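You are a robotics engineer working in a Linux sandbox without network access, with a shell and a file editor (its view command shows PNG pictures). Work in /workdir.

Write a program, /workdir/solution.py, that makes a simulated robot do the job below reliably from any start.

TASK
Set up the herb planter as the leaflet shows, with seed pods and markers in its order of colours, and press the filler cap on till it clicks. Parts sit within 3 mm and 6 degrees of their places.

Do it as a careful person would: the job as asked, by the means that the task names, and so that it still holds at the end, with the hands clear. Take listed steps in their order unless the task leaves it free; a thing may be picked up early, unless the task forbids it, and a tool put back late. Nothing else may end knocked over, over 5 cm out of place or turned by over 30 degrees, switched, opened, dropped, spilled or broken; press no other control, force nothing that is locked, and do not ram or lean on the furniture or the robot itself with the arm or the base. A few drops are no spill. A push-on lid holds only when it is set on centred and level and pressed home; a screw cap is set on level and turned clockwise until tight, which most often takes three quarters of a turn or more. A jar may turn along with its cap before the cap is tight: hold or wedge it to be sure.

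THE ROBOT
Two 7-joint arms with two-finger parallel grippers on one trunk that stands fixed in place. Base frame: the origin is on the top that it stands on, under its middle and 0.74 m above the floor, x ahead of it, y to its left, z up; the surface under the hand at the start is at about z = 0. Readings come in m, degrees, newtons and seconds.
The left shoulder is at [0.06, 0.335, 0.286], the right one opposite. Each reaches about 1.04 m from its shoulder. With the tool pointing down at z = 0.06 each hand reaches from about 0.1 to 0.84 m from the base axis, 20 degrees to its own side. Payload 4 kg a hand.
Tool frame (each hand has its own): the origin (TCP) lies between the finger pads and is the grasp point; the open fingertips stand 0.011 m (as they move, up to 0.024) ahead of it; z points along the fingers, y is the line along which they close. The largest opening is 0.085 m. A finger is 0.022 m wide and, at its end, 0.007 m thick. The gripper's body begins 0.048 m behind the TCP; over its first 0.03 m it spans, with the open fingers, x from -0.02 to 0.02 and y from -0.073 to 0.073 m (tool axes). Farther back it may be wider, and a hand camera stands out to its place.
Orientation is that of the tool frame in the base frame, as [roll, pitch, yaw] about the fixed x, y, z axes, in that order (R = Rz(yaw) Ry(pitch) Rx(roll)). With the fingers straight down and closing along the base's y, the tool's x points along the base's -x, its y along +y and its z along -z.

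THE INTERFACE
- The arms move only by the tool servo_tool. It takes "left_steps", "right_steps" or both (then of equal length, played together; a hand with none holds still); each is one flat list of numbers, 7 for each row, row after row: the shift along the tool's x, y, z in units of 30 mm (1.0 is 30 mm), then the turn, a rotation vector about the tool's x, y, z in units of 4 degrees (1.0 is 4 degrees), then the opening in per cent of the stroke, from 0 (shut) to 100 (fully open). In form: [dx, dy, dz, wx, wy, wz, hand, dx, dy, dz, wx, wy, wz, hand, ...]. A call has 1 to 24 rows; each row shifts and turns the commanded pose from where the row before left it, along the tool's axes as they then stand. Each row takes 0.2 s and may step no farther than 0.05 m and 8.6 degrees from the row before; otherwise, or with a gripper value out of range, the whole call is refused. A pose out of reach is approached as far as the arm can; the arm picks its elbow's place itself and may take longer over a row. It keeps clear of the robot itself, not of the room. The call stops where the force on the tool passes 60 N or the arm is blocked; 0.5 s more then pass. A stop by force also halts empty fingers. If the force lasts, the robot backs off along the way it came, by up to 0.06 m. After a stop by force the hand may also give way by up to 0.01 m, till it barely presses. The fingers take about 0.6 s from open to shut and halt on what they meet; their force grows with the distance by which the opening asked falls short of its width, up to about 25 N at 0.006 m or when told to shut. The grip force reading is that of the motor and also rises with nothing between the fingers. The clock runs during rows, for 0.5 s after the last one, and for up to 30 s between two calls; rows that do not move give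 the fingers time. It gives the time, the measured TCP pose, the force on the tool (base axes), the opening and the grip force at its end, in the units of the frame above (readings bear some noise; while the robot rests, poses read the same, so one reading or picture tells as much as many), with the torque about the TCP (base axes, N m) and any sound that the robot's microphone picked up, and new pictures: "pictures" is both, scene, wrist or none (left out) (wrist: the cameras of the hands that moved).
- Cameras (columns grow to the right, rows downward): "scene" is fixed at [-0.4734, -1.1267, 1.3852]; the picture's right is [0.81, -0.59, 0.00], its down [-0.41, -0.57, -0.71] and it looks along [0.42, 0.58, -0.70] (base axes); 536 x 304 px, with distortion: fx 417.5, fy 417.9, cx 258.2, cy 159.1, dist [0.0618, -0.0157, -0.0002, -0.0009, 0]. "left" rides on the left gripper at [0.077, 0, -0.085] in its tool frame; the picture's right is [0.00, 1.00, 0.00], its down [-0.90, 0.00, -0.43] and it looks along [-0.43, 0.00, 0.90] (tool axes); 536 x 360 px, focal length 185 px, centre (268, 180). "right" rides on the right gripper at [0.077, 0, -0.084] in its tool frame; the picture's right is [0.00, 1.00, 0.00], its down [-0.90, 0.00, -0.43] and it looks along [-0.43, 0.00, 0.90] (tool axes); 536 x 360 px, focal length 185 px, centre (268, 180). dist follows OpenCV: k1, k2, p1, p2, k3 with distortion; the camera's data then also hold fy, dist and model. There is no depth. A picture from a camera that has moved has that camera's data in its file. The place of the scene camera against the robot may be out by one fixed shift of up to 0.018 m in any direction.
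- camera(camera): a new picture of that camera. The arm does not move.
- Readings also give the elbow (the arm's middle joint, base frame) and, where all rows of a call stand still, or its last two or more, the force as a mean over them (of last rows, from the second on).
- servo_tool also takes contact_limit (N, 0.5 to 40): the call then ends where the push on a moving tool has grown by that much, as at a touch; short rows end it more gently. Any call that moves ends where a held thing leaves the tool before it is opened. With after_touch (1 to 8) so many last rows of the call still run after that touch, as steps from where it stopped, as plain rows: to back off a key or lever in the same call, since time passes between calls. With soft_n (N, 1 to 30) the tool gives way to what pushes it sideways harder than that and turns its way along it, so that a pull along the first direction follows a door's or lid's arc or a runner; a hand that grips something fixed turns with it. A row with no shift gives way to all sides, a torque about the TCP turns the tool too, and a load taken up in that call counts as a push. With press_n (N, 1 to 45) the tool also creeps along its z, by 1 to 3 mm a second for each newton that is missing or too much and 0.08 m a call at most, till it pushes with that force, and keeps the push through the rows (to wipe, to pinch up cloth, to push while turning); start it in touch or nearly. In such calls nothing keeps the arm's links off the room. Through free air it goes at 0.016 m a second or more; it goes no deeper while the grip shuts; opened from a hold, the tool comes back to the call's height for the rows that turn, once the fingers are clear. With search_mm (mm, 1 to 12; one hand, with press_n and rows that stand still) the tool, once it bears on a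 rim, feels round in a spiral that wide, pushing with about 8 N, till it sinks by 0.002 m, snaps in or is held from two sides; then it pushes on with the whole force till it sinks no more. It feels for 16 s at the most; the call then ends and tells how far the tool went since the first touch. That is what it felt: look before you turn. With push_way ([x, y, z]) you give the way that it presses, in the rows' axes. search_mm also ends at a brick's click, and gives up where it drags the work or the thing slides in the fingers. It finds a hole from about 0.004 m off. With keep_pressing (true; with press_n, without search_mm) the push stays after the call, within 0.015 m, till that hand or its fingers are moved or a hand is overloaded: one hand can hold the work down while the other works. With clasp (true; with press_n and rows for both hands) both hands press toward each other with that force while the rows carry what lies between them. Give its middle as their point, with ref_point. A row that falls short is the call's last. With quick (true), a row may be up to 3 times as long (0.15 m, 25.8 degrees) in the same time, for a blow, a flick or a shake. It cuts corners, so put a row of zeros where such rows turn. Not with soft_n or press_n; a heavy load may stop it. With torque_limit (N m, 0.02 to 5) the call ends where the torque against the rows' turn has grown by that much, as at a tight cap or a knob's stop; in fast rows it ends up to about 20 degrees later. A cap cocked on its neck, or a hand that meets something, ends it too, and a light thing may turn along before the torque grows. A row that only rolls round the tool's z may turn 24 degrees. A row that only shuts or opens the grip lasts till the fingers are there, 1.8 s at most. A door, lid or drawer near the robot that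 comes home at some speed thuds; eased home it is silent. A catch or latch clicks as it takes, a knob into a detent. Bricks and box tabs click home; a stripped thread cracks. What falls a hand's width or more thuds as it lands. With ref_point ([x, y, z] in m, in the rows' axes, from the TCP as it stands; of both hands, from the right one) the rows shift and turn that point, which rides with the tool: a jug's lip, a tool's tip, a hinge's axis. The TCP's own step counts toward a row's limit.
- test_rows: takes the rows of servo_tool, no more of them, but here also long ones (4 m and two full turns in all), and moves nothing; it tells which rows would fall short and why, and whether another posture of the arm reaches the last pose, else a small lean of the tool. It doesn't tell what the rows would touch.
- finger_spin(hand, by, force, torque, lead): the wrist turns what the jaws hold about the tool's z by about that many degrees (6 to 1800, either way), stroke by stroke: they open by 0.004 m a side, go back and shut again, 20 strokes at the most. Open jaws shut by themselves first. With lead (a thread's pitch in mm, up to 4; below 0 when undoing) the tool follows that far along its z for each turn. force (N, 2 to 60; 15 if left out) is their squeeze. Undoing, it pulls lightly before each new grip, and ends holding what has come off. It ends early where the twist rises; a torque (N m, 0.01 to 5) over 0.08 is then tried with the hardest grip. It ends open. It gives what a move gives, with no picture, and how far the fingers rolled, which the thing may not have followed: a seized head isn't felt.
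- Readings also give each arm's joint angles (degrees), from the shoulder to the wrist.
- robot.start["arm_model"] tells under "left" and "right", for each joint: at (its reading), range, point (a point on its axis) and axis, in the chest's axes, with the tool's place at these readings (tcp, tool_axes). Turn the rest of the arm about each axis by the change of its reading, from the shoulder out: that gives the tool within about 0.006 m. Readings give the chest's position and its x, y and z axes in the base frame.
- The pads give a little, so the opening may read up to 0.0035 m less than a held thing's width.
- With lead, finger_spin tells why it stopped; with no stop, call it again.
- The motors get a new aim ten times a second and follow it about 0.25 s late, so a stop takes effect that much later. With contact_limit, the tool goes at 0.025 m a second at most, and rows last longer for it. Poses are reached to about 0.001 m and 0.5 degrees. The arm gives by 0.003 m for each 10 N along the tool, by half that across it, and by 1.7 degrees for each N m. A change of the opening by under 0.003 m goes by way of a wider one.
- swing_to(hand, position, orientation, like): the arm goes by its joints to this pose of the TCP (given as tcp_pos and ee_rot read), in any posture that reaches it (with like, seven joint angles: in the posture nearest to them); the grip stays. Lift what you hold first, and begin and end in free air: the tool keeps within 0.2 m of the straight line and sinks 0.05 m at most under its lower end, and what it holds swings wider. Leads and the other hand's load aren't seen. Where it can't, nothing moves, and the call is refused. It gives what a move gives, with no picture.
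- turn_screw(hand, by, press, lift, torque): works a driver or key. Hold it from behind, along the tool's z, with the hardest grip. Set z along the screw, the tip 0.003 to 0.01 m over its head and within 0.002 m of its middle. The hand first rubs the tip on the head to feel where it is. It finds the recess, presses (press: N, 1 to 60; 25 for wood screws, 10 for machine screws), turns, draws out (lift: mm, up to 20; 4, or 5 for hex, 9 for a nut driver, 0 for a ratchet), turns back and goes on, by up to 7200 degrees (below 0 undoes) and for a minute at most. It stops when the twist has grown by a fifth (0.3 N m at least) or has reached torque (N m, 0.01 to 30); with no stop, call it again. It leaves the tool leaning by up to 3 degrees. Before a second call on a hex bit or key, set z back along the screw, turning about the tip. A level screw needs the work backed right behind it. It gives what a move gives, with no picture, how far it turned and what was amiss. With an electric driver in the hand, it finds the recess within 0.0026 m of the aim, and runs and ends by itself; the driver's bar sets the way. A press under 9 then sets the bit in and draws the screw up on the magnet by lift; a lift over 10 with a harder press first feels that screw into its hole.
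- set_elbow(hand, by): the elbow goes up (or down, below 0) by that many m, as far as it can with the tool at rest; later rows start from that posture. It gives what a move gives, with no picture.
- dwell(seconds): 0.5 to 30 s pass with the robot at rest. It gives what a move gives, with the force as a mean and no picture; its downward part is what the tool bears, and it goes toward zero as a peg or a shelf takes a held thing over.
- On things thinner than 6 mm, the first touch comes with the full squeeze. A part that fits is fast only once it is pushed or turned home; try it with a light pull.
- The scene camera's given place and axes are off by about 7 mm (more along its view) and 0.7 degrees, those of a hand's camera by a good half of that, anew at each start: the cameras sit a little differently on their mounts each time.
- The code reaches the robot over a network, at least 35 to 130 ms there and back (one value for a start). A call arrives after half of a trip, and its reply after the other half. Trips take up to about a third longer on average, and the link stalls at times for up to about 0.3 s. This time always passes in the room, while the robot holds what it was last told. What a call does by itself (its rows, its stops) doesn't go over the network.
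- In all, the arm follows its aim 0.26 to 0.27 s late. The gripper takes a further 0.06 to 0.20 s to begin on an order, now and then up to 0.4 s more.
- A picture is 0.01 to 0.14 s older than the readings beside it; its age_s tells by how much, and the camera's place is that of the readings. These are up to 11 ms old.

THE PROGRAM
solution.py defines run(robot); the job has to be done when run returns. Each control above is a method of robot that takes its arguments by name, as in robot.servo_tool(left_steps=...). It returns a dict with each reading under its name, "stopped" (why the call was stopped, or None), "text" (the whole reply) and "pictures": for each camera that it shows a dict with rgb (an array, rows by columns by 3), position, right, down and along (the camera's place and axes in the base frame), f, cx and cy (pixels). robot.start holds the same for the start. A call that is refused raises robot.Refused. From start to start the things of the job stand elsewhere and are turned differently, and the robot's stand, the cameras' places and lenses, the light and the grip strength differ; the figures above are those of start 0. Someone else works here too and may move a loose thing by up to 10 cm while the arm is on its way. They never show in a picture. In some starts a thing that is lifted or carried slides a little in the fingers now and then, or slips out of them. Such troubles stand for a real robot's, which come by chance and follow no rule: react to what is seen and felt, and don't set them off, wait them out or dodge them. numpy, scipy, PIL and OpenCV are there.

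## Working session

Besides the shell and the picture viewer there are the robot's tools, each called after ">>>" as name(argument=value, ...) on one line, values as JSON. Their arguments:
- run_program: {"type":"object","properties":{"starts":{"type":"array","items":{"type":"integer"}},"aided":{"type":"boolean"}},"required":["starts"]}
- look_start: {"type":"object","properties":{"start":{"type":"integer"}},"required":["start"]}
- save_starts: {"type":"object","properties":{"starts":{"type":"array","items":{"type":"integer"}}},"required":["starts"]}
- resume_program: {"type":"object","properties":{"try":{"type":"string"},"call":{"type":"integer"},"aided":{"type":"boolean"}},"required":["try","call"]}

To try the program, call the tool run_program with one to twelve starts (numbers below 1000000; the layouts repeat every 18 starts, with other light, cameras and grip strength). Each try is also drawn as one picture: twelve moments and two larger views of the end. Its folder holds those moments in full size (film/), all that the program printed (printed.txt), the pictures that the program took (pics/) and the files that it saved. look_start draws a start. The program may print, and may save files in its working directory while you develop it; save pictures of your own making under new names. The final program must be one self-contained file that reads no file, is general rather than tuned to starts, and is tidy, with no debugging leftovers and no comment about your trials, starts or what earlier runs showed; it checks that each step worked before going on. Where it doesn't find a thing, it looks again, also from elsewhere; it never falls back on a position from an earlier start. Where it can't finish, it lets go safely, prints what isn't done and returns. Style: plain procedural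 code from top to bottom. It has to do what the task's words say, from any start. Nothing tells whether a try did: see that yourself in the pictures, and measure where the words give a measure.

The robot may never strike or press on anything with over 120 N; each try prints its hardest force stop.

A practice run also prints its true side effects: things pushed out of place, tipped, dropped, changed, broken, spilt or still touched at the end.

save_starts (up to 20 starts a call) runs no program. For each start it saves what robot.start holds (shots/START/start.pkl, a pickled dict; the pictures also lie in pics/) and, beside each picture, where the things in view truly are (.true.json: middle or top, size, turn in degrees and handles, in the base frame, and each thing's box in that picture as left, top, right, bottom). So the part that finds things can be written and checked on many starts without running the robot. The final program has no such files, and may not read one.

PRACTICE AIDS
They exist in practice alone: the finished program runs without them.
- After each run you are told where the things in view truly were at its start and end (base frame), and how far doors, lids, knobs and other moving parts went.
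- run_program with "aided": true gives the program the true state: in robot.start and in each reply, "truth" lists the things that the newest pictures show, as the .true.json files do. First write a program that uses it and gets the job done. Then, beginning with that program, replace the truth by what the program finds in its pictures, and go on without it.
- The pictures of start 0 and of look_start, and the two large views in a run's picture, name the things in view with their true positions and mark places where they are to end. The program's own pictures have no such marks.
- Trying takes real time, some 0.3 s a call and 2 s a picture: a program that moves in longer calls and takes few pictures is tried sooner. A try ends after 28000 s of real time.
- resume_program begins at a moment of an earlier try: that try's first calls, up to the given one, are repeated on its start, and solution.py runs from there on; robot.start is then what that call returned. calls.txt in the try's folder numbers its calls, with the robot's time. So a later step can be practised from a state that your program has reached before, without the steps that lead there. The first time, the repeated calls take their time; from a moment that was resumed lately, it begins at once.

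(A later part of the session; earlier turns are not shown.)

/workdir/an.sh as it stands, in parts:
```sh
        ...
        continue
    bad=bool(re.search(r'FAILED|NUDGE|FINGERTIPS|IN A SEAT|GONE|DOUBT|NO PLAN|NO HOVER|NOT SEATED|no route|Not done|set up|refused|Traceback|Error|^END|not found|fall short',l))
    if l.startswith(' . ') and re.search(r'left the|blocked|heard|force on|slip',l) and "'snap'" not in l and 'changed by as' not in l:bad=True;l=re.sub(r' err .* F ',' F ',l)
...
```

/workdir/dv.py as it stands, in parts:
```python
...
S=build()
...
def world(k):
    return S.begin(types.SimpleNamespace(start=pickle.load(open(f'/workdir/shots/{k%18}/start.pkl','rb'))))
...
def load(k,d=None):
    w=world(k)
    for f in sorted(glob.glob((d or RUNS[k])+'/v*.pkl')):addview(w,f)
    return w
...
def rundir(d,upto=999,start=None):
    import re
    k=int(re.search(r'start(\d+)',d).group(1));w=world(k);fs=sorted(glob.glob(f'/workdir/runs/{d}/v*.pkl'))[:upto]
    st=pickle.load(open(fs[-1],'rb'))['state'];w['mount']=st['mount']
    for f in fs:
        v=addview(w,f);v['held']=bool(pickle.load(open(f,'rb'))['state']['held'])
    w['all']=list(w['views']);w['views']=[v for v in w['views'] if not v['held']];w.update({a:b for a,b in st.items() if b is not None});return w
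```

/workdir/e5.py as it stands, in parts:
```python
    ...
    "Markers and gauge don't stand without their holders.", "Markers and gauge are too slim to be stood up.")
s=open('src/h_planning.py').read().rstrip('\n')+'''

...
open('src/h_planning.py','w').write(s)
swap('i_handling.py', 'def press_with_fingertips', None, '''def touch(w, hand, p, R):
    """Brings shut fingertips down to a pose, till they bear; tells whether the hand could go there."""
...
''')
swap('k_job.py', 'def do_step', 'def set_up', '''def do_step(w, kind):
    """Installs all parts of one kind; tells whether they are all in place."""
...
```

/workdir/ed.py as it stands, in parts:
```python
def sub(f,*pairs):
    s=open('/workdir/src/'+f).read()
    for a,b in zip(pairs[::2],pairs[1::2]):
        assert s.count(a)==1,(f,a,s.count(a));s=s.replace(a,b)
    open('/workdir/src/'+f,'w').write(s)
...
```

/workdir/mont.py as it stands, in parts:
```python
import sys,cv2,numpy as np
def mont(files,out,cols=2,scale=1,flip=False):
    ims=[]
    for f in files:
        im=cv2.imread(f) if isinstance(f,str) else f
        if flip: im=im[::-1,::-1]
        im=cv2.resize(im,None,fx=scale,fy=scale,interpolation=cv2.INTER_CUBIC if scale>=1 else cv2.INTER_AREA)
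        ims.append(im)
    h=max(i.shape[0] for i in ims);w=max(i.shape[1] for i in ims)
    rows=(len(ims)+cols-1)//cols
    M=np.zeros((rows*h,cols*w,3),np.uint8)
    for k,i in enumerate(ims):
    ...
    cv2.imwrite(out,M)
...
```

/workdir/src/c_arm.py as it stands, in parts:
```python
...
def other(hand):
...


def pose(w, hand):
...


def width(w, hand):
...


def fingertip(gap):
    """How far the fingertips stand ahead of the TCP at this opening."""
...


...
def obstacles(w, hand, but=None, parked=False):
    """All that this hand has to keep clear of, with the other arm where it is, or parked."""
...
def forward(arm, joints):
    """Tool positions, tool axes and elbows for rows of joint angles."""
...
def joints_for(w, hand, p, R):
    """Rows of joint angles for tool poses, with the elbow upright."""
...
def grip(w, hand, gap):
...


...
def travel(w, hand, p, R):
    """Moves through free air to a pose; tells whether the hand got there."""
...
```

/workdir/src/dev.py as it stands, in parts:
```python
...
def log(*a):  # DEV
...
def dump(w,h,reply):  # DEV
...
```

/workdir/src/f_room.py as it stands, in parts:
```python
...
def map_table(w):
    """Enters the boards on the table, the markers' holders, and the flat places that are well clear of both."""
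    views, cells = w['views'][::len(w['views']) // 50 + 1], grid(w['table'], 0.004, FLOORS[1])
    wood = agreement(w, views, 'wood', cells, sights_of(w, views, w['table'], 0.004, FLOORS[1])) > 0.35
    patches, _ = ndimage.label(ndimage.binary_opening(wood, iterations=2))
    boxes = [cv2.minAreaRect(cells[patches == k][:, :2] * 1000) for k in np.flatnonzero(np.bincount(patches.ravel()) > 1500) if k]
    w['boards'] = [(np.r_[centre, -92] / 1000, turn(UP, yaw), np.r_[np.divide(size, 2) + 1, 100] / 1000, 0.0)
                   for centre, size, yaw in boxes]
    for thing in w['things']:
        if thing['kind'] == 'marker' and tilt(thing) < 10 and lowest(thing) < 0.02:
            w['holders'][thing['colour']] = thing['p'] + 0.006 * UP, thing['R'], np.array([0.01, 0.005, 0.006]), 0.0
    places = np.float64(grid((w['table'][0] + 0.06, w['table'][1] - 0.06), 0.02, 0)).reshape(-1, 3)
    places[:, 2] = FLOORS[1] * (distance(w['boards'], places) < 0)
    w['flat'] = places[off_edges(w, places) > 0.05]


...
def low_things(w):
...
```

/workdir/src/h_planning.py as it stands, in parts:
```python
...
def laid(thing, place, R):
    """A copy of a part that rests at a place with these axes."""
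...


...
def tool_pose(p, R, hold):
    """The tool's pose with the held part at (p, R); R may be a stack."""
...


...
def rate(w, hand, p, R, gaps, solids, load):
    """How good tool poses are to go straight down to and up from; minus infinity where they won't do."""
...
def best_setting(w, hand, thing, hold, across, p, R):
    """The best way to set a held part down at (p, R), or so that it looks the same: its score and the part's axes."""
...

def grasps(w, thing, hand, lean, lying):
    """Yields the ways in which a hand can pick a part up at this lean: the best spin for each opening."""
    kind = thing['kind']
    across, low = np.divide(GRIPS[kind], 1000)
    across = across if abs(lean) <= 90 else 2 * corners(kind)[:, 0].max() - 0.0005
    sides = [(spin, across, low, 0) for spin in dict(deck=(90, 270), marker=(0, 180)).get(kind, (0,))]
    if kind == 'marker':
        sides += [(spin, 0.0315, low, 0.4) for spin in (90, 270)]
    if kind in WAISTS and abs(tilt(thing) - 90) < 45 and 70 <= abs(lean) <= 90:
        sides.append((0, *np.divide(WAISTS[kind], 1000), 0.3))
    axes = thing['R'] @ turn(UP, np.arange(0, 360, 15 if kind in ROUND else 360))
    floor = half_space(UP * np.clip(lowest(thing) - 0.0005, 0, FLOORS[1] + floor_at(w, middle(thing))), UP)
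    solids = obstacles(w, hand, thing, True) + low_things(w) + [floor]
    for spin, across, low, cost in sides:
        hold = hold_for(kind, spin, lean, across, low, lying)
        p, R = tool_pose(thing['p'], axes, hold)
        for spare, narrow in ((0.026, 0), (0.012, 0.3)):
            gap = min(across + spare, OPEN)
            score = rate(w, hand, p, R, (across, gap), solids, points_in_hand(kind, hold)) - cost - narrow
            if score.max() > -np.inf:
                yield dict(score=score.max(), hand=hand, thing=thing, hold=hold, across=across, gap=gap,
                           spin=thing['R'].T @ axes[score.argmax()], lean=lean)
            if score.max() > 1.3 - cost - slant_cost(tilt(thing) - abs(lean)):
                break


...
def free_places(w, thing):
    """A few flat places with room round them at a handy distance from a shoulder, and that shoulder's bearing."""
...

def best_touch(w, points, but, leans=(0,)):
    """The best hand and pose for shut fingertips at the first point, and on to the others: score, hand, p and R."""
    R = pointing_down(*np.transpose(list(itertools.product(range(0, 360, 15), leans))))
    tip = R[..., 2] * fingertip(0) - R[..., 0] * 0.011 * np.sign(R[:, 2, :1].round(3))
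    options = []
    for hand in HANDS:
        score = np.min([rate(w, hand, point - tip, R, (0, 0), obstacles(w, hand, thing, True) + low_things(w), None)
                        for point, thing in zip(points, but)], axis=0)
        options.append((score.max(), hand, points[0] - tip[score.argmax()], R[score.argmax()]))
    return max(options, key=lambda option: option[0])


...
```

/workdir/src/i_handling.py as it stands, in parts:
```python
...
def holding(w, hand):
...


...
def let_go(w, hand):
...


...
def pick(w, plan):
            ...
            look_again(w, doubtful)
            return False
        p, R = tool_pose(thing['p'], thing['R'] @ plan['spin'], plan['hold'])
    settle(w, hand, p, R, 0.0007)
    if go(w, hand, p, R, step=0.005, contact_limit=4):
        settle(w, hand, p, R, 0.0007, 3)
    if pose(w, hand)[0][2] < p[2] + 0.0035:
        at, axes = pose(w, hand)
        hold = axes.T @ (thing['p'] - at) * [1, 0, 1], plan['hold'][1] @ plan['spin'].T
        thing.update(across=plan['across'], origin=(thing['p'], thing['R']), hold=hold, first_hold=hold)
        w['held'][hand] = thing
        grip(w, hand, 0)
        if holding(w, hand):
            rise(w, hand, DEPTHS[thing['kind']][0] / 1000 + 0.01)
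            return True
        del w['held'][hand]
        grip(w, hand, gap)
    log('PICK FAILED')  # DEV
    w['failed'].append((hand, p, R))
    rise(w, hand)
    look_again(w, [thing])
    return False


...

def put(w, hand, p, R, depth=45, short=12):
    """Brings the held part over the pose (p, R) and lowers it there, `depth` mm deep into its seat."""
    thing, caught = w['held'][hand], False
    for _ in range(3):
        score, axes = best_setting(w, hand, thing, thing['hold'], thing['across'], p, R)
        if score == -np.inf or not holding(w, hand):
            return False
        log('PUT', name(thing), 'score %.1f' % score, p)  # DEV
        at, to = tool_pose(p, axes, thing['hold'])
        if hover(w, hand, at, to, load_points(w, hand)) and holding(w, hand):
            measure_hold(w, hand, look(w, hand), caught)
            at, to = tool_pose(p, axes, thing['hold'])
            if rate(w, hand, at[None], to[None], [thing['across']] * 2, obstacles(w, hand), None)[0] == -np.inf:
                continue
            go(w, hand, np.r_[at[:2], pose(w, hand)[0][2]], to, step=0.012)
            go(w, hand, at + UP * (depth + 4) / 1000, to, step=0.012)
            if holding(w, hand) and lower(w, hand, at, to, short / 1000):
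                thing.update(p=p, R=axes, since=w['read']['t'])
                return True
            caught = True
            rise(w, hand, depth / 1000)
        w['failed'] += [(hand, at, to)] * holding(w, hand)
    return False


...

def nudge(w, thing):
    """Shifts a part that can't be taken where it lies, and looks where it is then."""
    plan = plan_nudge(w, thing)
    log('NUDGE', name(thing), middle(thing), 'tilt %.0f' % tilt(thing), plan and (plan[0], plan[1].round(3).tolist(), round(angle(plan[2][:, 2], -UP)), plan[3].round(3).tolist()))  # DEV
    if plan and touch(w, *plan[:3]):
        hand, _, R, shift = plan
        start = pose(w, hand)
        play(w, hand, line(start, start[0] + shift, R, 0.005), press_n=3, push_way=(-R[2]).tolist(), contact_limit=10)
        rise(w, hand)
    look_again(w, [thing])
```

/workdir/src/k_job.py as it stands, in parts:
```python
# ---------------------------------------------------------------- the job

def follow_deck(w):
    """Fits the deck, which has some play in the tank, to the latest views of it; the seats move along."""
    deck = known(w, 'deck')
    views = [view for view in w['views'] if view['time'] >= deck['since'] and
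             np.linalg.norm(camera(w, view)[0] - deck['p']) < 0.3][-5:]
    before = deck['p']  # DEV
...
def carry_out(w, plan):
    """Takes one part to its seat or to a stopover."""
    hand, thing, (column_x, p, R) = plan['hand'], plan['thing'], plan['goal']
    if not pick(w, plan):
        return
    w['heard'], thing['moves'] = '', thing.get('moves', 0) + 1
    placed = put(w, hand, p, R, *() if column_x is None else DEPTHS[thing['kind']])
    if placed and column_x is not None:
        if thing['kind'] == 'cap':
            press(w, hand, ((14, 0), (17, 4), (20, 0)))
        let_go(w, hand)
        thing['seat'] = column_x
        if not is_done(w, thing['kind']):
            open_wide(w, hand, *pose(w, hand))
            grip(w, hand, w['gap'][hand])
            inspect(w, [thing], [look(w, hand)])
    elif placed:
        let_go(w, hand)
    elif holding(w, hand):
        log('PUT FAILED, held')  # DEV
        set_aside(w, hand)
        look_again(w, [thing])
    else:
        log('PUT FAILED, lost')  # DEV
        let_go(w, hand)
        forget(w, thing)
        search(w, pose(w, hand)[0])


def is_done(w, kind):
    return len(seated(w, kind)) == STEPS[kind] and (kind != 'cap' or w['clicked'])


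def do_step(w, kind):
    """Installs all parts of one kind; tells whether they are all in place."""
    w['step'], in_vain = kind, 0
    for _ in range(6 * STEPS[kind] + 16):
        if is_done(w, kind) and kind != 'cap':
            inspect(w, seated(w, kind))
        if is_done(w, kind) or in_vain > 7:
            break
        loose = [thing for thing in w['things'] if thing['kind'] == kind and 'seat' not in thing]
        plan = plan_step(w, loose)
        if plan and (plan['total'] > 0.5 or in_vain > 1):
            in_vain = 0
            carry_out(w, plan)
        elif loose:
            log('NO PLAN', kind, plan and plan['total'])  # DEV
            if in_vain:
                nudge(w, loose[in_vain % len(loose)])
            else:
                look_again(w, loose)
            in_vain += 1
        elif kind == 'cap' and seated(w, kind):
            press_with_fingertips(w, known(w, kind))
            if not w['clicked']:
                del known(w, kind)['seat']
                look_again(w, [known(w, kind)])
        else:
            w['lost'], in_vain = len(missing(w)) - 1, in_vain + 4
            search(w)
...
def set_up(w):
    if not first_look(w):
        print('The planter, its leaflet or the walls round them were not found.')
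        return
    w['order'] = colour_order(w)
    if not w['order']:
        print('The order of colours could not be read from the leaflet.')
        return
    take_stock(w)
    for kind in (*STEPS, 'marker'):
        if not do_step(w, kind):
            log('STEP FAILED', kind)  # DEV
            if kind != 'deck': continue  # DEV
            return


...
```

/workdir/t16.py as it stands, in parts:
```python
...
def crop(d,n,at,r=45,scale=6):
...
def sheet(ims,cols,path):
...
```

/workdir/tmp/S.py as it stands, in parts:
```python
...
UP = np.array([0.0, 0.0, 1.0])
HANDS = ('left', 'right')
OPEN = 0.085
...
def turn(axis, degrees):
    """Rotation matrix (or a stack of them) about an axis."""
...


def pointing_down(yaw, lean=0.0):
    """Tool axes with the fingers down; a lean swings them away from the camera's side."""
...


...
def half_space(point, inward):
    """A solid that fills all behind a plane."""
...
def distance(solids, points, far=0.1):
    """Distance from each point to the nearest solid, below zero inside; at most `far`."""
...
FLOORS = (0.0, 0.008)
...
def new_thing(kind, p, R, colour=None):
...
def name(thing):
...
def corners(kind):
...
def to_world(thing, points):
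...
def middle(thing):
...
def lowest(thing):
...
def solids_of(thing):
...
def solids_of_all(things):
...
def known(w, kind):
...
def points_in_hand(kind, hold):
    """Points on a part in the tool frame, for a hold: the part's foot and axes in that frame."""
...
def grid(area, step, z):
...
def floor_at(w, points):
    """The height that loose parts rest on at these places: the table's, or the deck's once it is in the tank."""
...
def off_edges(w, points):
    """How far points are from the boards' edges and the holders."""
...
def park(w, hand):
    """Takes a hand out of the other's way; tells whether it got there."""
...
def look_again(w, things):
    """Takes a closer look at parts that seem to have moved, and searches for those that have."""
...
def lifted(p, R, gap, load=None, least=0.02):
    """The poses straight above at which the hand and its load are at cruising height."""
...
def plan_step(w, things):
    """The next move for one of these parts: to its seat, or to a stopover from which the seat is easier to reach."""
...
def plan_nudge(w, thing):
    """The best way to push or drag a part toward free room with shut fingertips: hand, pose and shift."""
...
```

```bash
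cd /workdir && cat dv.py | head -60; cat t16.py t18.py t27.py; ls runs/018_start33 | grep -v '^v' ; ls runs/018_start33/film
```

```text
# offline helpers: build the module from src and load recorded views
import glob,pickle,sys,types,importlib,numpy as np,cv2,time
from mont import mont
np.set_printoptions(precision=4,suppress=True,linewidth=200)
def build():
    files=sorted(glob.glob('/workdir/src/[a-k]_*.py'));files.insert(1,'/workdir/src/dev.py')
    src=''.join(open(f).read()+'\n' for f in files);open('/workdir/tmp/S.py','w').write(src);sys.path.insert(0,'/workdir/tmp')
    import S;return S
S=build()
RUNS={int(d.split('start')[1]):d for d in sorted(glob.glob('/workdir/runs/01[01]_start*'))}
def world(k):
    return S.begin(types.SimpleNamespace(start=pickle.load(open(f'/workdir/shots/{k%18}/start.pkl','rb'))))
def addview(w,f):
    d=pickle.load(open(f,'rb'))
    if 'hand' in d: h=d['hand'];pic=dict(d['pic'],rgb=d['rgb']);tr=d['r'].get('truth')
    else: h='left' if '/L_' in f else 'right';pic=d['pic'];tr=d.get('truth')
    w['read']=d['r'];v=S.make_view(w,h,dict(d['r'],pictures={h:pic}));v['raw']=pic['rgb'];v['truth']=tr;v['file']=f;w['views'].append(v);return v
def load(k,d=None):
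    w=world(k)
    for f in sorted(glob.glob((d or RUNS[k])+'/v*.pkl')):addview(w,f)
    return w
KIND={'planter deck':'deck','pod cup':'cup','sprouting dome':'dome','filler cap':'cap','float gauge':'gauge'}
COL=dict(basil='green',chive='purple',dill='yellow',thyme='red')
def truth(views):
    T={}
    for v in views:
        for t in v['truth'] or []:T[t['name'],tuple(t['centre'])]=t
    out=[]
    for (n,c),t in T.items():
        kind=KIND.get(n) or ('pod' if 'seed' in n else 'marker' if 'marker' in n else None)
        if kind is None:continue
        th=S.new_thing(kind,np.array(c)-[0,0,t['size'][2]/2],S.turn(S.UP,t['yaw']),COL.get(n.split()[0]));th['c']=np.array(c);th['tilt']=t['tilt'];out.append(th)
    return out
def draw(w,v,things,scale=2,crop=None,edges=True):
    cam=S.camera(w,v);im=cv2.resize(v['raw'][...,::-1],None,fx=scale,fy=scale,interpolation=cv2.INTER_CUBIC)
    cs,_=cv2.findContours(np.uint8(v['free']),cv2.RETR_LIST,cv2.CHAIN_APPROX_NONE);cv2.polylines(im,[np.int32(c*scale+scale//2) for c in cs],True,(0,255,255),1)
    for t in things:
        if ((S.middle(t)-cam[0])@cam[1])[2]<0.03:continue
        P,N,C=S.outline(t,v,cam);P=S.to_world(t,P);uv=S.project(v,cam,P);ok=S.in_sight(w,v,P,[t])
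        if not ok.any():continue
        off,st=S.find_edges(v,uv,N,C,1.5);hit=np.minimum(st/0.5,1)*np.exp(-0.5*(off/0.8)**2)
        for q,o,hh in zip(uv,ok,hit):
            if o:cv2.circle(im,tuple(np.int32(((q+0.5)*scale-0.5)*16)),8*max(1,scale//3),(255,255,0) if hh>0.5 else (255,0,255),-1,cv2.LINE_AA,4)
    if crop is not None:
        c=np.int32((S.project(v,cam,crop[0])+0.5)*scale);r=crop[1];im=cv2.copyMakeBorder(im,r,r,r,r,0);c=np.clip(c,0,[536*scale-1,360*scale-1]);im=im[c[1]:c[1]+2*r,c[0]:c[0]+2*r]
    return im[::-1,::-1].copy()
def loadcal(k):
    w=world(k);w['mount'],w['things']=pickle.load(open(f'/workdir/tmp/cal{k}.pkl','rb'))
    for f in sorted(glob.glob(RUNS[k]+'/v*.pkl')):addview(w,f)
    return w
def loadworld(k):
    w=world(k);w.update(pickle.load(open(f'/workdir/tmp/world{k}.pkl','rb')))
    for f in sorted(glob.glob(RUNS[k]+'/v*.pkl')):addview(w,f)
    return w
def strip(w,t,V,n=5,scale=6,r=130):
    vs=S.views_of(w,V,S.middle(t),n,[t]);return [draw(w,v,[t],scale,(S.middle(t),r)) for v in vs]+[np.zeros((2*r,2*r,3),np.uint8)]*(n-len(vs))
def rundir(d,upto=999,start=None):
    import re
    k=int(re.search(r'start(\d+)',d).group(1));w=world(k);fs=sorted(glob.glob(f'/workdir/runs/{d}/v*.pkl'))[:upto]
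    st=pickle.load(open(fs[-1],'rb'))['state'];w['mount']=st['mount']
from dv import *
import sys
def crop(d,n,at,r=45,scale=6):
    x=pickle.load(open(f'runs/{d}/v{n:03d}.pkl','rb'));w=world(int(d.split('start')[1]));w['mount']=x['state']['mount'];v=addview(w,f'runs/{d}/v{n:03d}.pkl')
    c=np.int32(S.project(v,S.camera(w,v),np.array(at)));im=cv2.copyMakeBorder(v['raw'][...,::-1],r,r,r,r,0);c=np.clip(c,0,[535,359])
    im=cv2.resize(im[c[1]:c[1]+2*r,c[0]:c[0]+2*r][::-1,::-1],None,fx=scale/2,fy=scale/2,interpolation=cv2.INTER_CUBIC);cv2.putText(im,str(n),(3,14),0,0.5,(0,0,255),1);return im
def sheet(ims,cols,path):
    ims+=[np.zeros_like(ims[0])]*(-len(ims)%cols);cv2.imwrite(path,np.vstack([np.hstack(ims[i:i+cols]) for i in range(0,len(ims),cols)]))
if __name__=='__main__':
    d='014_start0'
    sheet([crop(d,n,[.42,.285,.01]) for n in(92,93,103,104)]+[crop(d,n,[.5124,.33,.0]) for n in(106,107)]+[crop(d,n,[.277,-.131,.09]) for n in(109,110,111,115,116,118)],4,'tmp/a.png')
from dv import *
def setup(d,ns,drop):
    w=world(int(d.split('start')[1]));st=pickle.load(open(f'runs/{d}/v{ns[-1]:03d}.pkl','rb'))['state'];w['mount']=st['mount']
    V=[addview(w,f'runs/{d}/v{n:03d}.pkl') for n in ns];w.update({a:b for a,b in st.items() if b is not None});w['held']={}
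    w['things']=[t for t in w['things'] if np.linalg.norm(S.middle(t)-drop)>0.03];return w,V
def alltrials(w,V,spot,kind,tone):
    out=[];views=S.views_of(w,V,spot,6);floor=S.floor_at(w,spot)
    for R in S.resting(kind,False)+S.resting(kind,True):
        t=S.new_thing(kind,np.zeros(3),R,tone if tone in S.COLOURS else None);mark=S.middle(t) if kind=='cup' else S.to_world(t,S.SHAPES[kind][0]['centre']);z=floor+0.004-S.lowest(t)
        t['p']=np.r_[S.centred(w,views,tone,spot,z+mark[2])-mark[:2],z];S.fit(w,[t],views[:3],(6,4,2),give=(6,6,3,4,4,15));m1=t['match']
        S.fit(w,[t],views,(3,2,1.5,1.5),give=(5,5,3,6,6,10));out.append((round(t['match'],2),round(m1,2),round(S.tilt(t)),round(float(S.swept([1,0,0],t['R'][:,2]*[1,1,0],S.UP))),round(S.lowest(t)*1000,1)))
    print(len(views),[tuple(map(float,o)) for o in sorted(out)[::-1][:6]])
if __name__=='__main__':
  for d,ns,spot,kind,tone in [('014_start9',range(1,36),[.194,.277,.014],'cap','blue'),('014_start9',(39,40,41),[.194,.277,.014],'cap','blue'),('014_start9',range(46,52),[.1524,.0987,.01],'cap','blue'),('014_start9',range(58,65),[.41,-.2,.075],'cap','blue'),
   ('014_start0',range(89,95),[.42,.27,.01],'marker','red'),('014_start0',range(110,115),[.277,-.131,.09],'marker','red'),('014_start1',range(99,104),[.406,-.63,.038],'dome','ring')]:
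    spot=np.array(spot);w,V=setup(d,list(ns),spot);V=[v for v in V if v['gap']>0.07];print(d,ns,kind);alltrials(w,V,spot,kind,tone)
from dv import *
w=rundir('017_start31',42);S.map_table(w);H=w['holders'];print([(b[0],b[2],S.swept([1,0,0],b[1][:,0],S.UP)) for b in w['boards']],len(w['flat']))
w=rundir('017_start31',156);w['holders']=H;t0=time.time();S.map_table(w);print([(b[0],b[2],S.swept([1,0,0],b[1][:,0],S.UP)) for b in w['boards']],len(w['flat']),time.time()-t0)
t=[t for t in w['things'] if t['kind']=='marker' and 'seat' not in t][0];t0=time.time()
print(S.middle(t),S.plan_nudge(w,t),time.time()-t0)
calls.txt
film
film.png
pics
printed.txt
solution.py
00_0s.png
01_61s.png
02_166s.png
03_295s.png
04_590s.png
05_915s.png
06_1279s.png
07_1625s.png
08_2232s.png
09_2742s.png
10_3573s.png
11_3792s.png
```

```bash
cd /workdir && grep -A12 '^NUDGE' runs/018_start33/printed.txt | sed 's/  */ /g' | grep -v '^ test\|pic' | cut -c1-260 | head -24; echo; grep -A12 '^NUDGE' runs/018_start44/printed.txt | sed 's/  */ /g' | grep  'NUDGE\|limit' | cut -c1-260 | head -24
python - <<'E'
from t16 import *
d='018_start33'
a=[crop(d,n,[.295,-.085,.08],60,6) for n in (148,149,208,209,211,217,292,308)]
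d='018_start44'
a+=[crop(d,n,[.335,.178,.015],60,6) for n in (167,173,174,181)]
sheet(a,4,'tmp/a.png')
E
```

```text
NUDGE yellow marker [ 0.2952 -0.0851 0.0794] tilt 90 ('left', [0.295, -0.085, 0.122], 25, [0.0, 0.05, 0.0])
 . l 2082.1 n 1 p [0.469 0.056 0.205] err [-0.2 -0.1 -0. ] 0.1 elb 9 q7 93.5 F [0.1, -1.4, 0.3] w 0.0849 {'swing': [-1, 0, -1, 0, 1, 0, 0]} 
 . l 2084.4 n 1 p [ 0.294 -0.085 0.143] err [-0.5 -0.2 -0.4] 0.4 elb 15 q7 75.4 F [0.1, 0.3, -0.1] w 0.0849 {'swing': [-2, 0, -3, 0, 2, 1, -2]} 
 . l 2086.0 n 1 p [ 0.295 -0.085 0.143] err [0.3 0.1 0.1] 0.1 elb 14 q7 75.5 F [0.9, 0.6, 0.8] w 0.0 
 . l 2086.9 n 1 p [ 0.295 -0.084 0.134] err [-0.1 0.6 -0.2] 0.1 elb 17 q7 74.8 F [-0.7, 0.1, 1.2] w 0.0 {'contact_limit': 5} 
 . l 2087.8 n 1 p [ 0.295 -0.084 0.135] err [-0.2 0.6 0.3] 0.1 elb 14 q7 74.8 F [-0.3, -0.1, -0.2] w 0.0 
 . l 2088.6 n 1 p [ 0.296 -0.086 0.135] err [ 0.8 -0.9 0.1] 0.1 elb 15 q7 75.0 F [0.0, -1.0, 0.3] w 0.0 
 . l 2089.5 n 1 p [ 0.294 -0.086 0.134] err [-0.7 -0.6 -0.2] 0.5 elb 14 q7 75.0 F [0.1, 0.1, -0.1] w 0.0 
 . l 2090.4 n 1 p [ 0.295 -0.084 0.135] err [-0.1 0.6 0.2] 0.3 elb 14 q7 74.6 F [1.0, -1.0, -0.3] w 0.0 
 . l 2091.2 n 1 p [ 0.295 -0.086 0.134] err [-0.1 -0.6 -0.4] 0.5 elb 11 q7 74.0 F [0.0, 0.1, 0.9] w 0.0 
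 . l 2093.5 n 8 p [ 0.296 -0.084 0.116] err [0.9 0.8 5.5] 0.3 elb 10 q7 72.5 F [-0.5, 0.1, 0.3] w 0.0 {'contact_limit': 3} stopped in row 8 (left hand): the force on the tool changed by as much as was asked; the commanded pose now li 
 . l 2096.4 n 11 p [ 0.296 -0.036 0.108] err [ 0. -1.2 -7.6] 0.3 elb 4 q7 67.8 F [-0.3, -0.6, -0.3] w 0.0 {'press_n': 3, 'push_way': [0.42261826174069944, -0.0, 0.90630778703665], 'contact_limit': 10} 
--
NUDGE yellow marker [ 0.2951 -0.0824 0.0787] tilt 90 ('left', [0.295, -0.082, 0.121], 25, [0.0, 0.05, 0.0])
 . r 2147.8 n 1 p [ 0.437 -0.297 0.263] err [-0.4 0. 0.2] 0.2 elb 5 q7 -52.4 F [-0.4, -0.2, 0.2] w 0.0851 {'swing': [1, 0, 1, 0, 0, 0, 0]} 
 . r 2151.3 n 1 p [ 0.249 -0.6 0.34 ] err [-0.6 -0.1 0.1] 0.2 elb 4 q7 0.8 F [-1.0, -0.5, 0.5] w 0.0851 {'swing': [9, 0, 10, 0, 0, 0, 1]} 
 . l 2154.7 n 1 p [0.442 0.182 0.25 ] err [-0.2 -0.3 -0. ] 0.2 elb 7 q7 -50.7 F [-1.1, -0.6, 1.6] w 0.0 {'swing': [-2, 0, -2, 0, 1, 0, 0]} 
 . l 2158.1 n 1 p [ 0.295 -0.082 0.155] err [-0.1 -0.1 -0.3] 0.2 elb 9 q7 -101.7 F [-0.2, -0.1, 0.5] w 0.0 {'swing': [0, 0, 0, 0, 1, 0, -1]} 
 . l 2159.1 n 1 p [ 0.295 -0.082 0.156] err [0.2 0. 0.5] 0.1 elb 5 q7 -101.6 F [-0.5, -0.1, 0.3] w 0.0 
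 . l 2160.6 n 2 p [ 0.295 -0.083 0.134] err [ 0.1 -0.6 0.6] 0.4 elb 7 q7 -103.2 F [0.8, 0.5, -0.5] w 0.0 {'contact_limit': 5} 
 . l 2161.4 n 1 p [ 0.294 -0.082 0.133] err [-1.3 -0.1 -0.6] 0.1 elb 5 q7 -104.3 F [-0.2, 0.3, 1.2] w 0.0 
 . l 2162.3 n 1 p [ 0.296 -0.081 0.133] err [0.8 1.5 0.1] 0.1 elb 3 q7 -104.1 F [0.5, 0.3, -0.1] w 0.0 
 . l 2163.2 n 1 p [ 0.296 -0.082 0.134] err [0.8 0.3 0.7] 0.2 elb 4 q7 -103.3 F [0.7, 0.1, -0.9] w 0.0 
 . l 2164.0 n 1 p [ 0.294 -0.083 0.132] err [-1.1 -0.3 -1.3] 0.1 elb 5 q7 -104.3 F [-0.5, 0.4, -0.2] w 0.0 

NUDGE green marker [0.3365 0.1778 0.0171] tilt 90 ('right', [0.336, 0.178, 0.052], 0, [0.025, -0.043, 0.0])
 . r 1755.0 n 7 p [0.335 0.178 0.065] err [-1.2 0. 0.9] 0.1 elb 12 q7 117.6 F [0.0, -0.1, -0.3] w 0.0002 {'contact_limit': 5} 
 . r 1761.9 n 9 p [0.337 0.179 0.045] err [0.2 1.6 4.3] 0.1 elb 10 q7 118.3 F [-0.5, 1.0, -0.1] w 0.0002 {'contact_limit': 3} stopped in row 9 (right hand): the force on the tool changed by as much as was asked; the commanded pose now l 
NUDGE green marker [0.3423 0.1701 0.016 ] tilt 90 ('right', [0.342, 0.17, 0.05], 0, [0.025, -0.043, 0.0])
 . r 1843.2 n 8 p [0.342 0.17 0.063] err [-0.5 -0.1 1.1] 0.1 elb 3 q7 -134.7 F [0.2, -0.6, 0.6] w 0.0002 {'contact_limit': 5} 
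 . r 1846.4 n 9 p [0.343 0.171 0.045] err [0.6 0.7 7.1] 0.1 elb 3 q7 -134.5 F [1.4, -0.7, 0.5] w 0.0002 {'contact_limit': 3} stopped in row 8 (right hand): the force on the tool changed by as much as was asked; the commanded pose now l 
 . r 1849.3 n 11 p [0.367 0.128 0.037] err [-0.5 0.4 -8.2] 0.1 elb 3 q7 -130.0 F [0.6, -0.2, 0.4] w 0.0002 {'press_n': 3, 'push_way': [-0.0, -0.0, 1.0], 'contact_limit': 10} 
NUDGE green marker [0.3442 0.1695 0.012 ] tilt 90 ('right', [0.344, 0.169, 0.042], 0, [0.025, -0.043, 0.0])
 . r 1913.6 n 9 p [0.344 0.17 0.055] err [-0.7 0.6 0.4] 0.3 elb 3 q7 -104.5 F [0.2, 0.5, -0.2] w 0.0002 {'contact_limit': 5} 
 . r 1916.8 n 9 p [0.345 0.169 0.038] err [ 0.6 -0.5 7.5] 0.3 elb 4 q7 -104.3 F [1.4, 0.4, 0.9] w 0.0002 {'contact_limit': 3} stopped in row 8 (right hand): the force on the tool changed by as much as was asked; the commanded pose now l 
 . r 1919.6 n 11 p [0.369 0.125 0.033] err [-0.8 -0.5 -4.5] 0.1 elb 3 q7 -99.8 F [-0.7, -0.4, 0.0] w 0.0002 {'press_n': 3, 'push_way': [-0.0, -0.0, 1.0], 'contact_limit': 10} 
```

View /workdir/tmp/a.png

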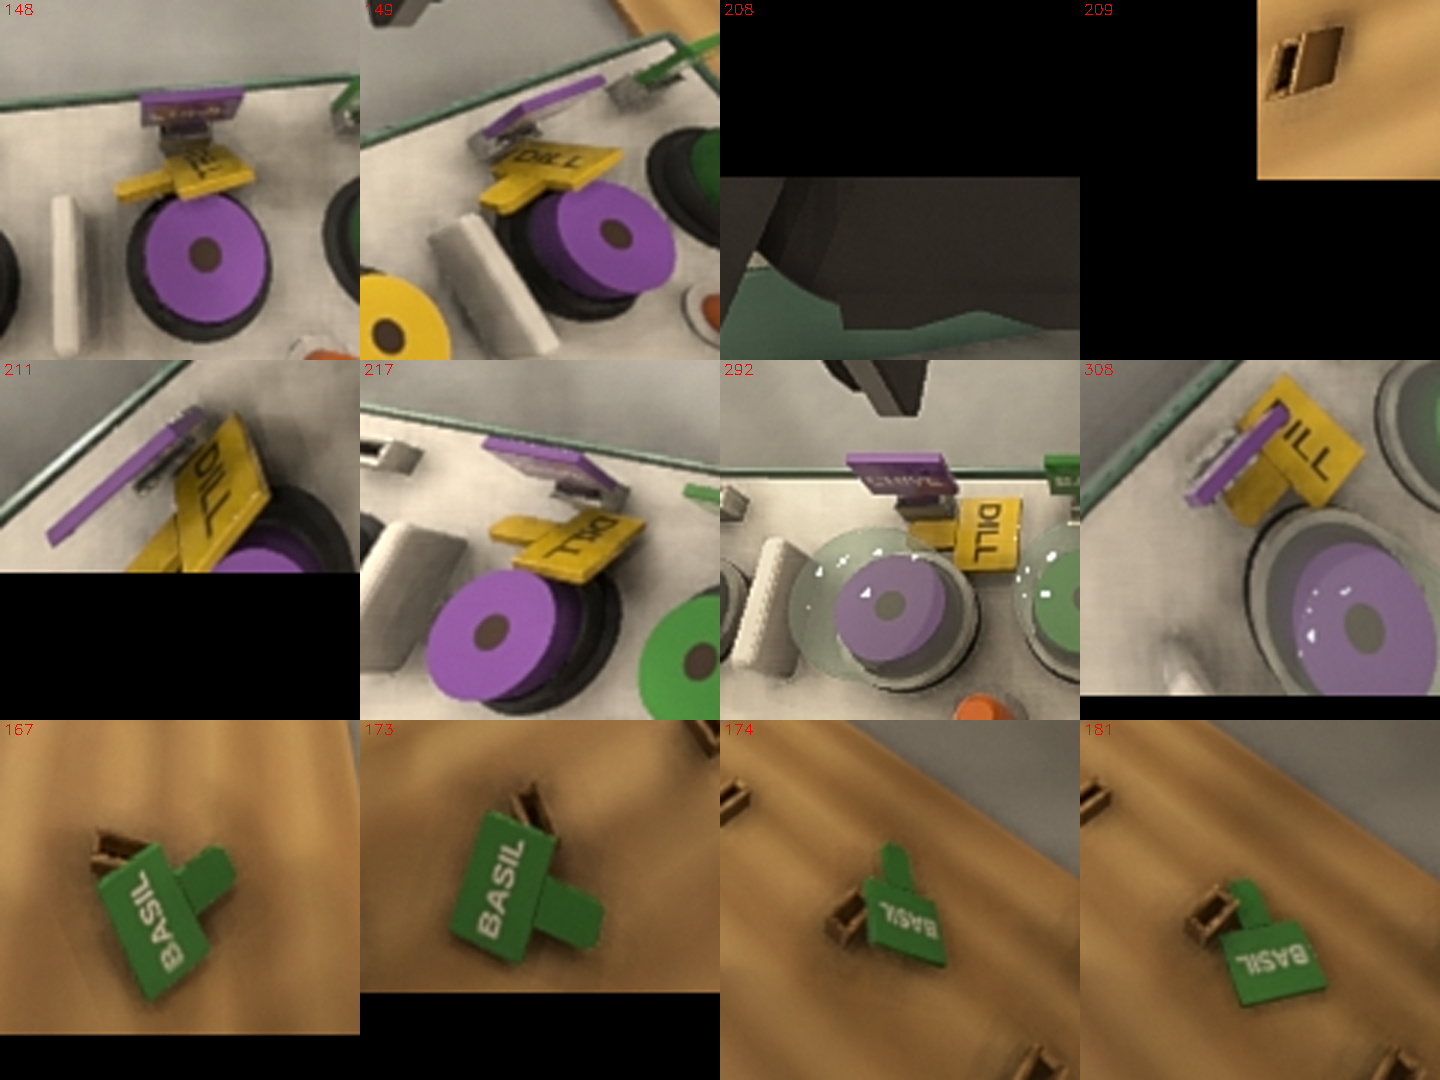

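```bash
cd /workdir && rm -rf tmp/src_018 && cp -r src tmp/src_018 && cat ed.py && tail -8 dv.py && cat > e6.py <<'E'
from ed import *
sub('src/f_room.py',"""            w['holders'][thing['colour']] = thing['p'] + 0.006 * UP, thing['R'], np.array([0.01, 0.005, 0.006]), 0.0""",
"""            holder = thing['p'] + 0.006 * UP, thing['R'], np.array([0.01, 0.005, 0.006]), 0.0
            w['holders'].setdefault(thing['colour'], holder)""")
sub('src/h_planning.py',"""    floor = half_space(UP * np.clip(lowest(thing) - 0.0005, 0, FLOORS[1] + floor_at(w, middle(thing))), UP)
    solids = obstacles(w, hand, thing, True) + low_things(w) + [floor]
""","""    solids = surroundings(w, hand, thing)
""",
"""def grasps(w, thing, hand, lean, lying):""",'''def surroundings(w, hand, thing):
    """What the fingers have to keep clear of when they take a part."""
    floor = half_space(UP * np.clip(lowest(thing) - 0.0005, 0, FLOORS[1] + floor_at(w, middle(thing))), UP)
    return obstacles(w, hand, thing, True) + low_things(w) + [floor]


def grasps(w, thing, hand, lean, lying):''',
"""def best_touch(""",'''def pinches(thing):
    """Yields all rough holds on two opposite sides of a part, however it lies: width, tool pose and merit."""
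    low, high = corners(thing['kind']).min(0), corners(thing['kind']).max(0)
    steps = np.linspace(low + 0.0002, high - 0.0002, 21).T
    body = to_world(thing, np.stack(np.meshgrid(*steps), -1).reshape(-1, 3))
    body, centre = body[distance(solids_of(thing), body) < 0.0002], middle(thing)
    for R in pointing_down(*np.transpose(list(itertools.product(range(0, 360, 15), (0, -25, 25))))):
        x, y, z = ((body - centre) @ R).T
        for aside, depth in itertools.product(np.arange(-0.024, 0.025, 0.006), (0.003, 0.006, 0.01, 0.015, 0.022)):
            tip = z[abs(x - aside) < 0.011].min(initial=1) + depth
            inner, outer = ((abs(x - aside) < 0.011 + more) & (z < tip + more) for more in (-0.0015, 0.0015))
            if not inner.any() or np.ptp(y[outer]) > min(np.ptp(y[inner]) + 0.002, OPEN - 0.012):
                continue
            across, mid = np.ptp(y[outer]), (y[outer].min() + y[outer].max()) / 2
            a, b = (np.c_[x, z][outer & (side * (y - mid) > across / 2 - 0.0015)] for side in (-1, 1))
            skew = np.linalg.norm(np.maximum(np.maximum(a.min(0) - b.max(0), b.min(0) - a.max(0)), 0)) / (across + 0.001)
            if skew < 0.3 and across > 0.003:
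                yield across, centre + R @ [aside, mid, tip - fingertip(across)], R, 30 * depth - 15 * abs(aside) - 2 * skew


def plan_lift(w, thing):
    """The best way to pinch a part that lies awkwardly and to set it down, as it is, at a free place."""
    holds, options = list(pinches(thing)), []
    for hand, size in itertools.product(HANDS, {round(hold[0] / 0.003) for hold in holds}):
        across, p, R, merit = map(np.array, zip(*(hold for hold in holds if round(hold[0] / 0.003) == size)))
        gap = across.max() + 0.008
        score = rate(w, hand, p, R, (across.mean(), gap), surroundings(w, hand, thing), None) + merit
        k = score.argmax()
        options.append(dict(total=score[k], hand=hand, thing=thing, across=across[k], gap=gap, spin=np.eye(3), rough=True,
                            lean=0,  # DEV
                            hold=(R[k].T @ (thing['p'] - p[k]), R[k].T @ thing['R'])))
    for plan in sorted((plan for plan in options if plan['total'] > -np.inf), key=lambda plan: -plan['total']):
        for (place, _), yaw in itertools.product(free_places(w, thing), (0, 90, 180, 270)):
            stop = laid(thing, place, turn(UP, yaw) @ thing['R'])
            if best_setting(w, plan['hand'], thing, plan['hold'], plan['across'], stop['p'], stop['R'])[0] > 0.3:
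                return dict(plan, goal=(None, stop['p'], stop['R']))
    return None


def best_touch(''')
E
python e6.py && cat > t30.py <<'E'
from dv import *
for d,n,first in (('018_start33',209,42),('018_start33',217,42),('018_start33',294,42),('018_start44',172,42),('018_start44',180,42),('017_start31',156,42)):
    w=rundir(d,first);w['holders']={};S.map_table(w);H=w['holders']
    w=rundir(d,n);w['holders']=H;S.map_table(w);w['failed']=[];w['held']={}
    t=[t for t in w['things'] if t['kind']=='marker' and 'seat' not in t][-1];t0=time.time()
    n_=len(list(S.pinches(t)));t1=time.time()
    p=S.plan_lift(w,t)
    print(d,n,S.name(t),S.middle(t),n_,'%.1f %.1f s'%(t1-t0,time.time()-t1),p and (p['total'],p['hand'],p['across'],S.tool_pose(t['p'],t['R'],p['hold']),p['goal'][1]))
E
OMP_NUM_THREADS=1 python t30.py 2>&1 | tail -40
```

```text
def sub(f,*pairs):
    s=open('/workdir/src/'+f).read()
    for a,b in zip(pairs[::2],pairs[1::2]):
        assert s.count(a)==1,(f,a,s.count(a));s=s.replace(a,b)
    open('/workdir/src/'+f,'w').write(s)
def swap(f,start,end,new):
    s=open('/workdir/src/'+f).read();a=s.index(start);b=s.index(end,a+1) if end else len(s)
    open('/workdir/src/'+f,'w').write(s[:a]+new+s[b:])
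    vs=S.views_of(w,V,S.middle(t),n,[t]);return [draw(w,v,[t],scale,(S.middle(t),r)) for v in vs]+[np.zeros((2*r,2*r,3),np.uint8)]*(n-len(vs))
def rundir(d,upto=999,start=None):
    import re
    k=int(re.search(r'start(\d+)',d).group(1));w=world(k);fs=sorted(glob.glob(f'/workdir/runs/{d}/v*.pkl'))[:upto]
    st=pickle.load(open(fs[-1],'rb'))['state'];w['mount']=st['mount']
    for f in fs:
        v=addview(w,f);v['held']=bool(pickle.load(open(f,'rb'))['state']['held'])
    w['all']=list(w['views']);w['views']=[v for v in w['views'] if not v['held']];w.update({a:b for a,b in st.items() if b is not None});return w
python3.13: can't open file '/workdir/t30.py': [Errno 2] No such file or directoryTraceback (most recent call last):
  File "/workdir/e6.py", line 2, in <module>
    sub('src/f_room.py',"""            w['holders'][thing['colour']] = thing['p'] + 0.006 * UP, thing['R'], np.array([0.01, 0.005, 0.006]), 0.0""",
    ~~~^^^^^^^^^^^^^^^^^^^^^^^^^^^^^^^^^^^^^^^^^^^^^^^^^^^^^^^^^^^^^^^^^^^^^^^^^^^^^^^^^^^^^^^^^^^^^^^^^^^^^^^^^^^^^^^^^^^^^^^^^^^^^^^^^^^^^^^^^^^^
    """            holder = thing['p'] + 0.006 * UP, thing['R'], np.array([0.01, 0.005, 0.006]), 0.0
    ^^^^^^^^^^^^^^^^^^^^^^^^^^^^^^^^^^^^^^^^^^^^^^^^^^^^^^^^^^^^^^^^^^^^^^^^^^^^^^^^^^^^^^^^^^^^^^^^
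                w['holders'].setdefault(thing['colour'], holder)""")
                ^^^^^^^^^^^^^^^^^^^^^^^^^^^^^^^^^^^^^^^^^^^^^^^^^^^^
  File "/workdir/ed.py", line 2, in sub
    s=open('/workdir/src/'+f).read()
      ~~~~^^^^^^^^^^^^^^^^^^^
FileNotFoundError: [Errno 2] No such file or directory: '/workdir/src/src/f_room.py'
```

```bash
cd /workdir && sed -i "s#'src/#'#g" e6.py && python e6.py && cat > t30.py <<'E'
from dv import *
for d,n,first in (('018_start33',209,42),('018_start33',217,42),('018_start33',294,42),('018_start44',172,42),('018_start44',180,42),('017_start31',156,42)):
    w=rundir(d,first);w['holders']={};S.map_table(w);H=w['holders']
    w=rundir(d,n);w['holders']=H;S.map_table(w);w['failed']=[];w['held']={}
    t=[t for t in w['things'] if t['kind']=='marker' and 'seat' not in t][-1];t0=time.time()
    n_=len(list(S.pinches(t)));t1=time.time()
    p=S.plan_lift(w,t)
    print(d,n,S.name(t),S.middle(t),n_,'%.1f %.1f s'%(t1-t0,time.time()-t1),p and (p['total'],p['hand'],p['across'],S.tool_pose(t['p'],t['R'],p['hold']),p['goal'][1]))
    pickle.dump(({k:v for k,v in w.items() if k not in('views','all','robot')},t),open(f'tmp/case_{d}_{n}.pkl','wb'))
E
OMP_NUM_THREADS=1 python t30.py 2>&1 | tail -40
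```

```text
Traceback (most recent call last):
  File "/workdir/t30.py", line 5, in <module>
    t=[t for t in w['things'] if t['kind']=='marker' and 'seat' not in t][-1];t0=time.time()
      ~~~~~~~~~~~~~~~~~~~~~~~~~~~~~~~~~~~~~~~~~~~~~~~~~~~~~~~~~~~~~~~~~~~^^^^
IndexError: list index out of range
```

```bash
cd /workdir && cat > t30.py <<'E'
from dv import *
def state(d,n):
    x=pickle.load(open(f'runs/{d}/v{n:03d}.pkl','rb'));w=world(int(d.split('start')[1]));w.update({a:b for a,b in x['state'].items() if b is not None});w['read']=x['r'];w['failed']=[];w['held']={}
    return w
def flat(w):
    places=np.float64(S.grid((w['table'][0]+0.06,w['table'][1]-0.06),0.02,0)).reshape(-1,3);places[:,2]=S.FLOORS[1]*(S.distance(w['boards'],places)<0);w['flat']=places[S.off_edges(w,places)>0.05]
if __name__=='__main__':
  for d,n in (('018_start33',210),('018_start33',217),('018_start33',294),('018_start44',173),('018_start44',180),('017_start31',156)):
    w=state(d,n);o=state('018_start'+d[-2:],42);w['holders'],w['boards']=o['holders'],o['boards'];flat(w)
    t=[t for t in w['things'] if t['kind']=='marker' and 'seat' not in t][-1];t0=time.time()
    n_=len(list(S.pinches(t)));t1=time.time()
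    p=S.plan_lift(w,t)
    print(d,n,S.name(t),S.middle(t),t['R'][2],n_,'%.1f %.1f s'%(t1-t0,time.time()-t1),p and (p['total'],p['hand'],p['across'],S.tool_pose(t['p'],t['R'],p['hold']),p['goal'][1]))
E
OMP_NUM_THREADS=1 python t30.py 2>&1 | tail -40
```

```text
018_start33 210 yellow marker [ 0.2952 -0.0851  0.0794] [-0.8668  0.4987 -0.    ] 446 1.0 2.0 s (np.float64(1.2184028334299462), 'left', np.float64(0.02357638844351423), (array([ 0.2952, -0.0746,  0.1148]), array([[-1., -0., -0.],
       [ 0.,  1., -0.],
       [-0.,  0., -1.]])), array([ 0.1361, -0.1347,  0.0146]))
018_start33 217 yellow marker [ 0.2932 -0.0789  0.0783] [-0.7883  0.6152  0.    ] 440 1.0 2.1 s (np.float64(1.7303300292052641), 'left', np.float64(0.0442412311137207), (array([ 0.2877, -0.0765,  0.0916]), array([[-0.9659,  0.2588,  0.    ],
       [ 0.2588,  0.9659,  0.    ],
       [ 0.    , -0.    , -1.    ]])), array([ 0.1318, -0.1351,  0.0135]))
018_start33 294 yellow marker [ 0.2887 -0.0651  0.0687] [-0.1258  0.9921 -0.    ] 1450 1.4 3.8 s None
018_start44 173 green marker [0.3361 0.1777 0.0166] [-0.4386  0.8987  0.    ] 782 1.2 2.7 s (np.float64(1.8879419619902646), 'right', np.float64(0.044756212833295554), (array([0.3366, 0.1774, 0.0362]), array([[ 0.5  ,  0.866,  0.   ],
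       [ 0.866, -0.5  ,  0.   ],
       [-0.   , -0.   , -1.   ]])), array([0.3852, 0.111 , 0.0166]))
018_start44 180 green marker [0.3423 0.1701 0.016 ] [-0.4012  0.916   0.    ] 894 1.2 3.0 s (np.float64(1.88), 'right', np.float64(0.04493344110069422), (array([0.3432, 0.1692, 0.0397]), array([[ 0.7071,  0.7071,  0.    ],
       [ 0.7071, -0.7071,  0.    ],
       [-0.    ,  0.    , -1.    ]])), array([0.382 , 0.1071, 0.016 ]))
017_start31 156 green marker [0.4357 0.4448 0.006 ] [0.2673 0.9636 0.    ] 1124 1.3 2.0 s (np.float64(1.1230297110548557), 'left', np.float64(0.04614107113492388), (array([0.4344, 0.4508, 0.0251]), array([[ 0.,  1.,  0.],
       [ 1., -0., -0.],
       [ 0.,  0., -1.]])), array([0.5123, 0.4717, 0.006 ]))
```

```bash
cd /workdir && cat > e7.py <<'E'
from ed import *
sub('i_handling.py',"""        hold = axes.T @ (thing['p'] - at) * [1, 0, 1], plan['hold'][1] @ plan['spin'].T
""","""        hold = np.where([1, 0, 1], axes.T @ (thing['p'] - at), plan['hold'][0]), plan['hold'][1] @ plan['spin'].T
""","""        grip(w, hand, 0)
        if holding(w, hand):
""","""        grip(w, hand, 0)
        if plan.get('rough'):
            thing['across'] = width(w, hand) + 0.001
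        if holding(w, hand):
""","def put(w, hand, p, R, depth=45, short=12):","def put(w, hand, p, R, depth=45, short=30):",
'''def nudge(w, thing):
    """Shifts a part that can't be taken where it lies, and looks where it is then."""''','''def nudge(w, thing):
    """Shifts a part that can't be gripped where it lies, and looks where it is then."""''')
sub('k_job.py',"""    elif placed:
        let_go(w, hand)
""","""    elif placed:
        let_go(w, hand)
        if plan.get('rough'):
            look_again(w, [thing])
""","""        if is_done(w, kind) or in_vain > 7:
""","""        if is_done(w, kind) or in_vain > 7 or w['read']['t'] > TIME_LIMIT:
""","""            if in_vain:
                nudge(w, loose[in_vain % len(loose)])
            else:
                look_again(w, loose)
""","""            if in_vain:
                dislodge(w, loose[in_vain % len(loose)], in_vain % 3 > 0)
            else:
                look_again(w, loose)
""","""def is_done(w, kind):""",'''def dislodge(w, thing, lift):
    """Gets a part out of a place where no proper grasp is to be had."""
    plan = plan_lift(w, thing) if lift else None
    if plan:
        log('LIFT', name(thing), plan['across'])  # DEV
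        carry_out(w, plan)
    else:
        nudge(w, thing)


def is_done(w, kind):''',
"""# ---------------------------------------------------------------- the job

""","""# ---------------------------------------------------------------- the job

# Seconds after which no further move is begun.
TIME_LIMIT = 4500


""","""            log('STEP FAILED', kind)  # DEV
            if kind != 'deck': continue  # DEV
""","""            log('STEP FAILED', kind)  # DEV
""")
E
python e7.py; sed -i "s/FAILED|NUDGE|/FAILED|LIFT|NUDGE|/" an.sh
cat > x3.py <<'E'
_hover = hover
_rng = {}
TIME_LIMIT = 2500
def hover(w, hand, p, R, load):
    if hand not in w['held']:
        return _hover(w, hand, p, R, load)
    rng = _rng.setdefault(0, np.random.default_rng(int(abs(w['robot'].start['right_tcp_pos'][0]) * 1e4)))
    kind = w['held'][hand]['kind']
    if _rng.get('n', 0) >= 4 or w['held'][hand].get('moves', 0) > 1 or rng.random() > dict(cup=0.12, pod=0.2, marker=0.4, dome=0.25).get(kind, 0):
        return _hover(w, hand, p, R, load)
    _rng['n'] = _rng.get('n', 0) + 1
    share = rng.uniform(0.5, 0.95)
    top = lifted(p, R, w['gap'][hand], load)
    park(w, other(hand))
    start, goal = np.array(w['read'][hand + '_joint angles']), joints_for(w, hand, top[None], R[None])[0]
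    (a,), (b,), _ = forward(w['arm'][hand], (start + share * (goal - start))[None])
    travel(w, hand, lifted(a, b, 0.04, load, 0), b)
    log('INJECTED DROP FAILED', name(w['held'][hand]), share, pose(w, hand)[0])
    grip(w, hand, min(width(w, hand) + 0.008, OPEN))
    grip(w, hand, 0)
    return _hover(w, hand, p, R, load)
E
cat > t31.py <<'E'
from t30 import *
# coverage of plan_lift for parts lying at random on the filled deck or beside the tank
w=state('018_start34',112);flat(w);print([(S.name(t),t.get('seat')) for t in w['things']])
tank=S.known(w,'tank');rng=np.random.default_rng(0);w['things']=[t for t in w['things'] if t['colour']!='yellow' or t['kind']!='marker']
n=0
while n<14:
    place=S.to_world(tank,[rng.uniform(-.17,.17),rng.uniform(-.09,.09),0]);place[2]=S.floor_at(w,place)
    t=S.laid(S.new_thing('marker',np.zeros(3),np.eye(3),'yellow'),place,S.turn(S.UP,rng.uniform(0,360))@S.turn([1,0,0],90))
    body=S.points_in_hand('marker',(t['p'],t['R']))+[0,0,.002]
    if not 0.0005<S.distance(S.solids_of_all([x for x in w['things'] if x['kind']!='tank' or place[2]==0]),np.vstack([body,S.middle(t)+[0,0,.002]])).min()<.02:continue
    n+=1;w['things'].append(t);t0=time.time();a=S.plan_step(w,[t]);t1=time.time();b=S.plan_lift(w,t);t2=time.time();c=S.plan_nudge(w,t)
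    print((place-tank['p'])@tank['R'],a and round(a['total'],1),b and (round(b['total'],1),round(b['across'],3)),c is not None,'%.0f %.0f %.0f'%(t1-t0,t2-t1,time.time()-t2));w['things'].pop()
E
OMP_NUM_THREADS=1 timeout 550 python t31.py 2>&1 | sed 's/np.float64//g' | tail -40
```

```text
(no output)
```

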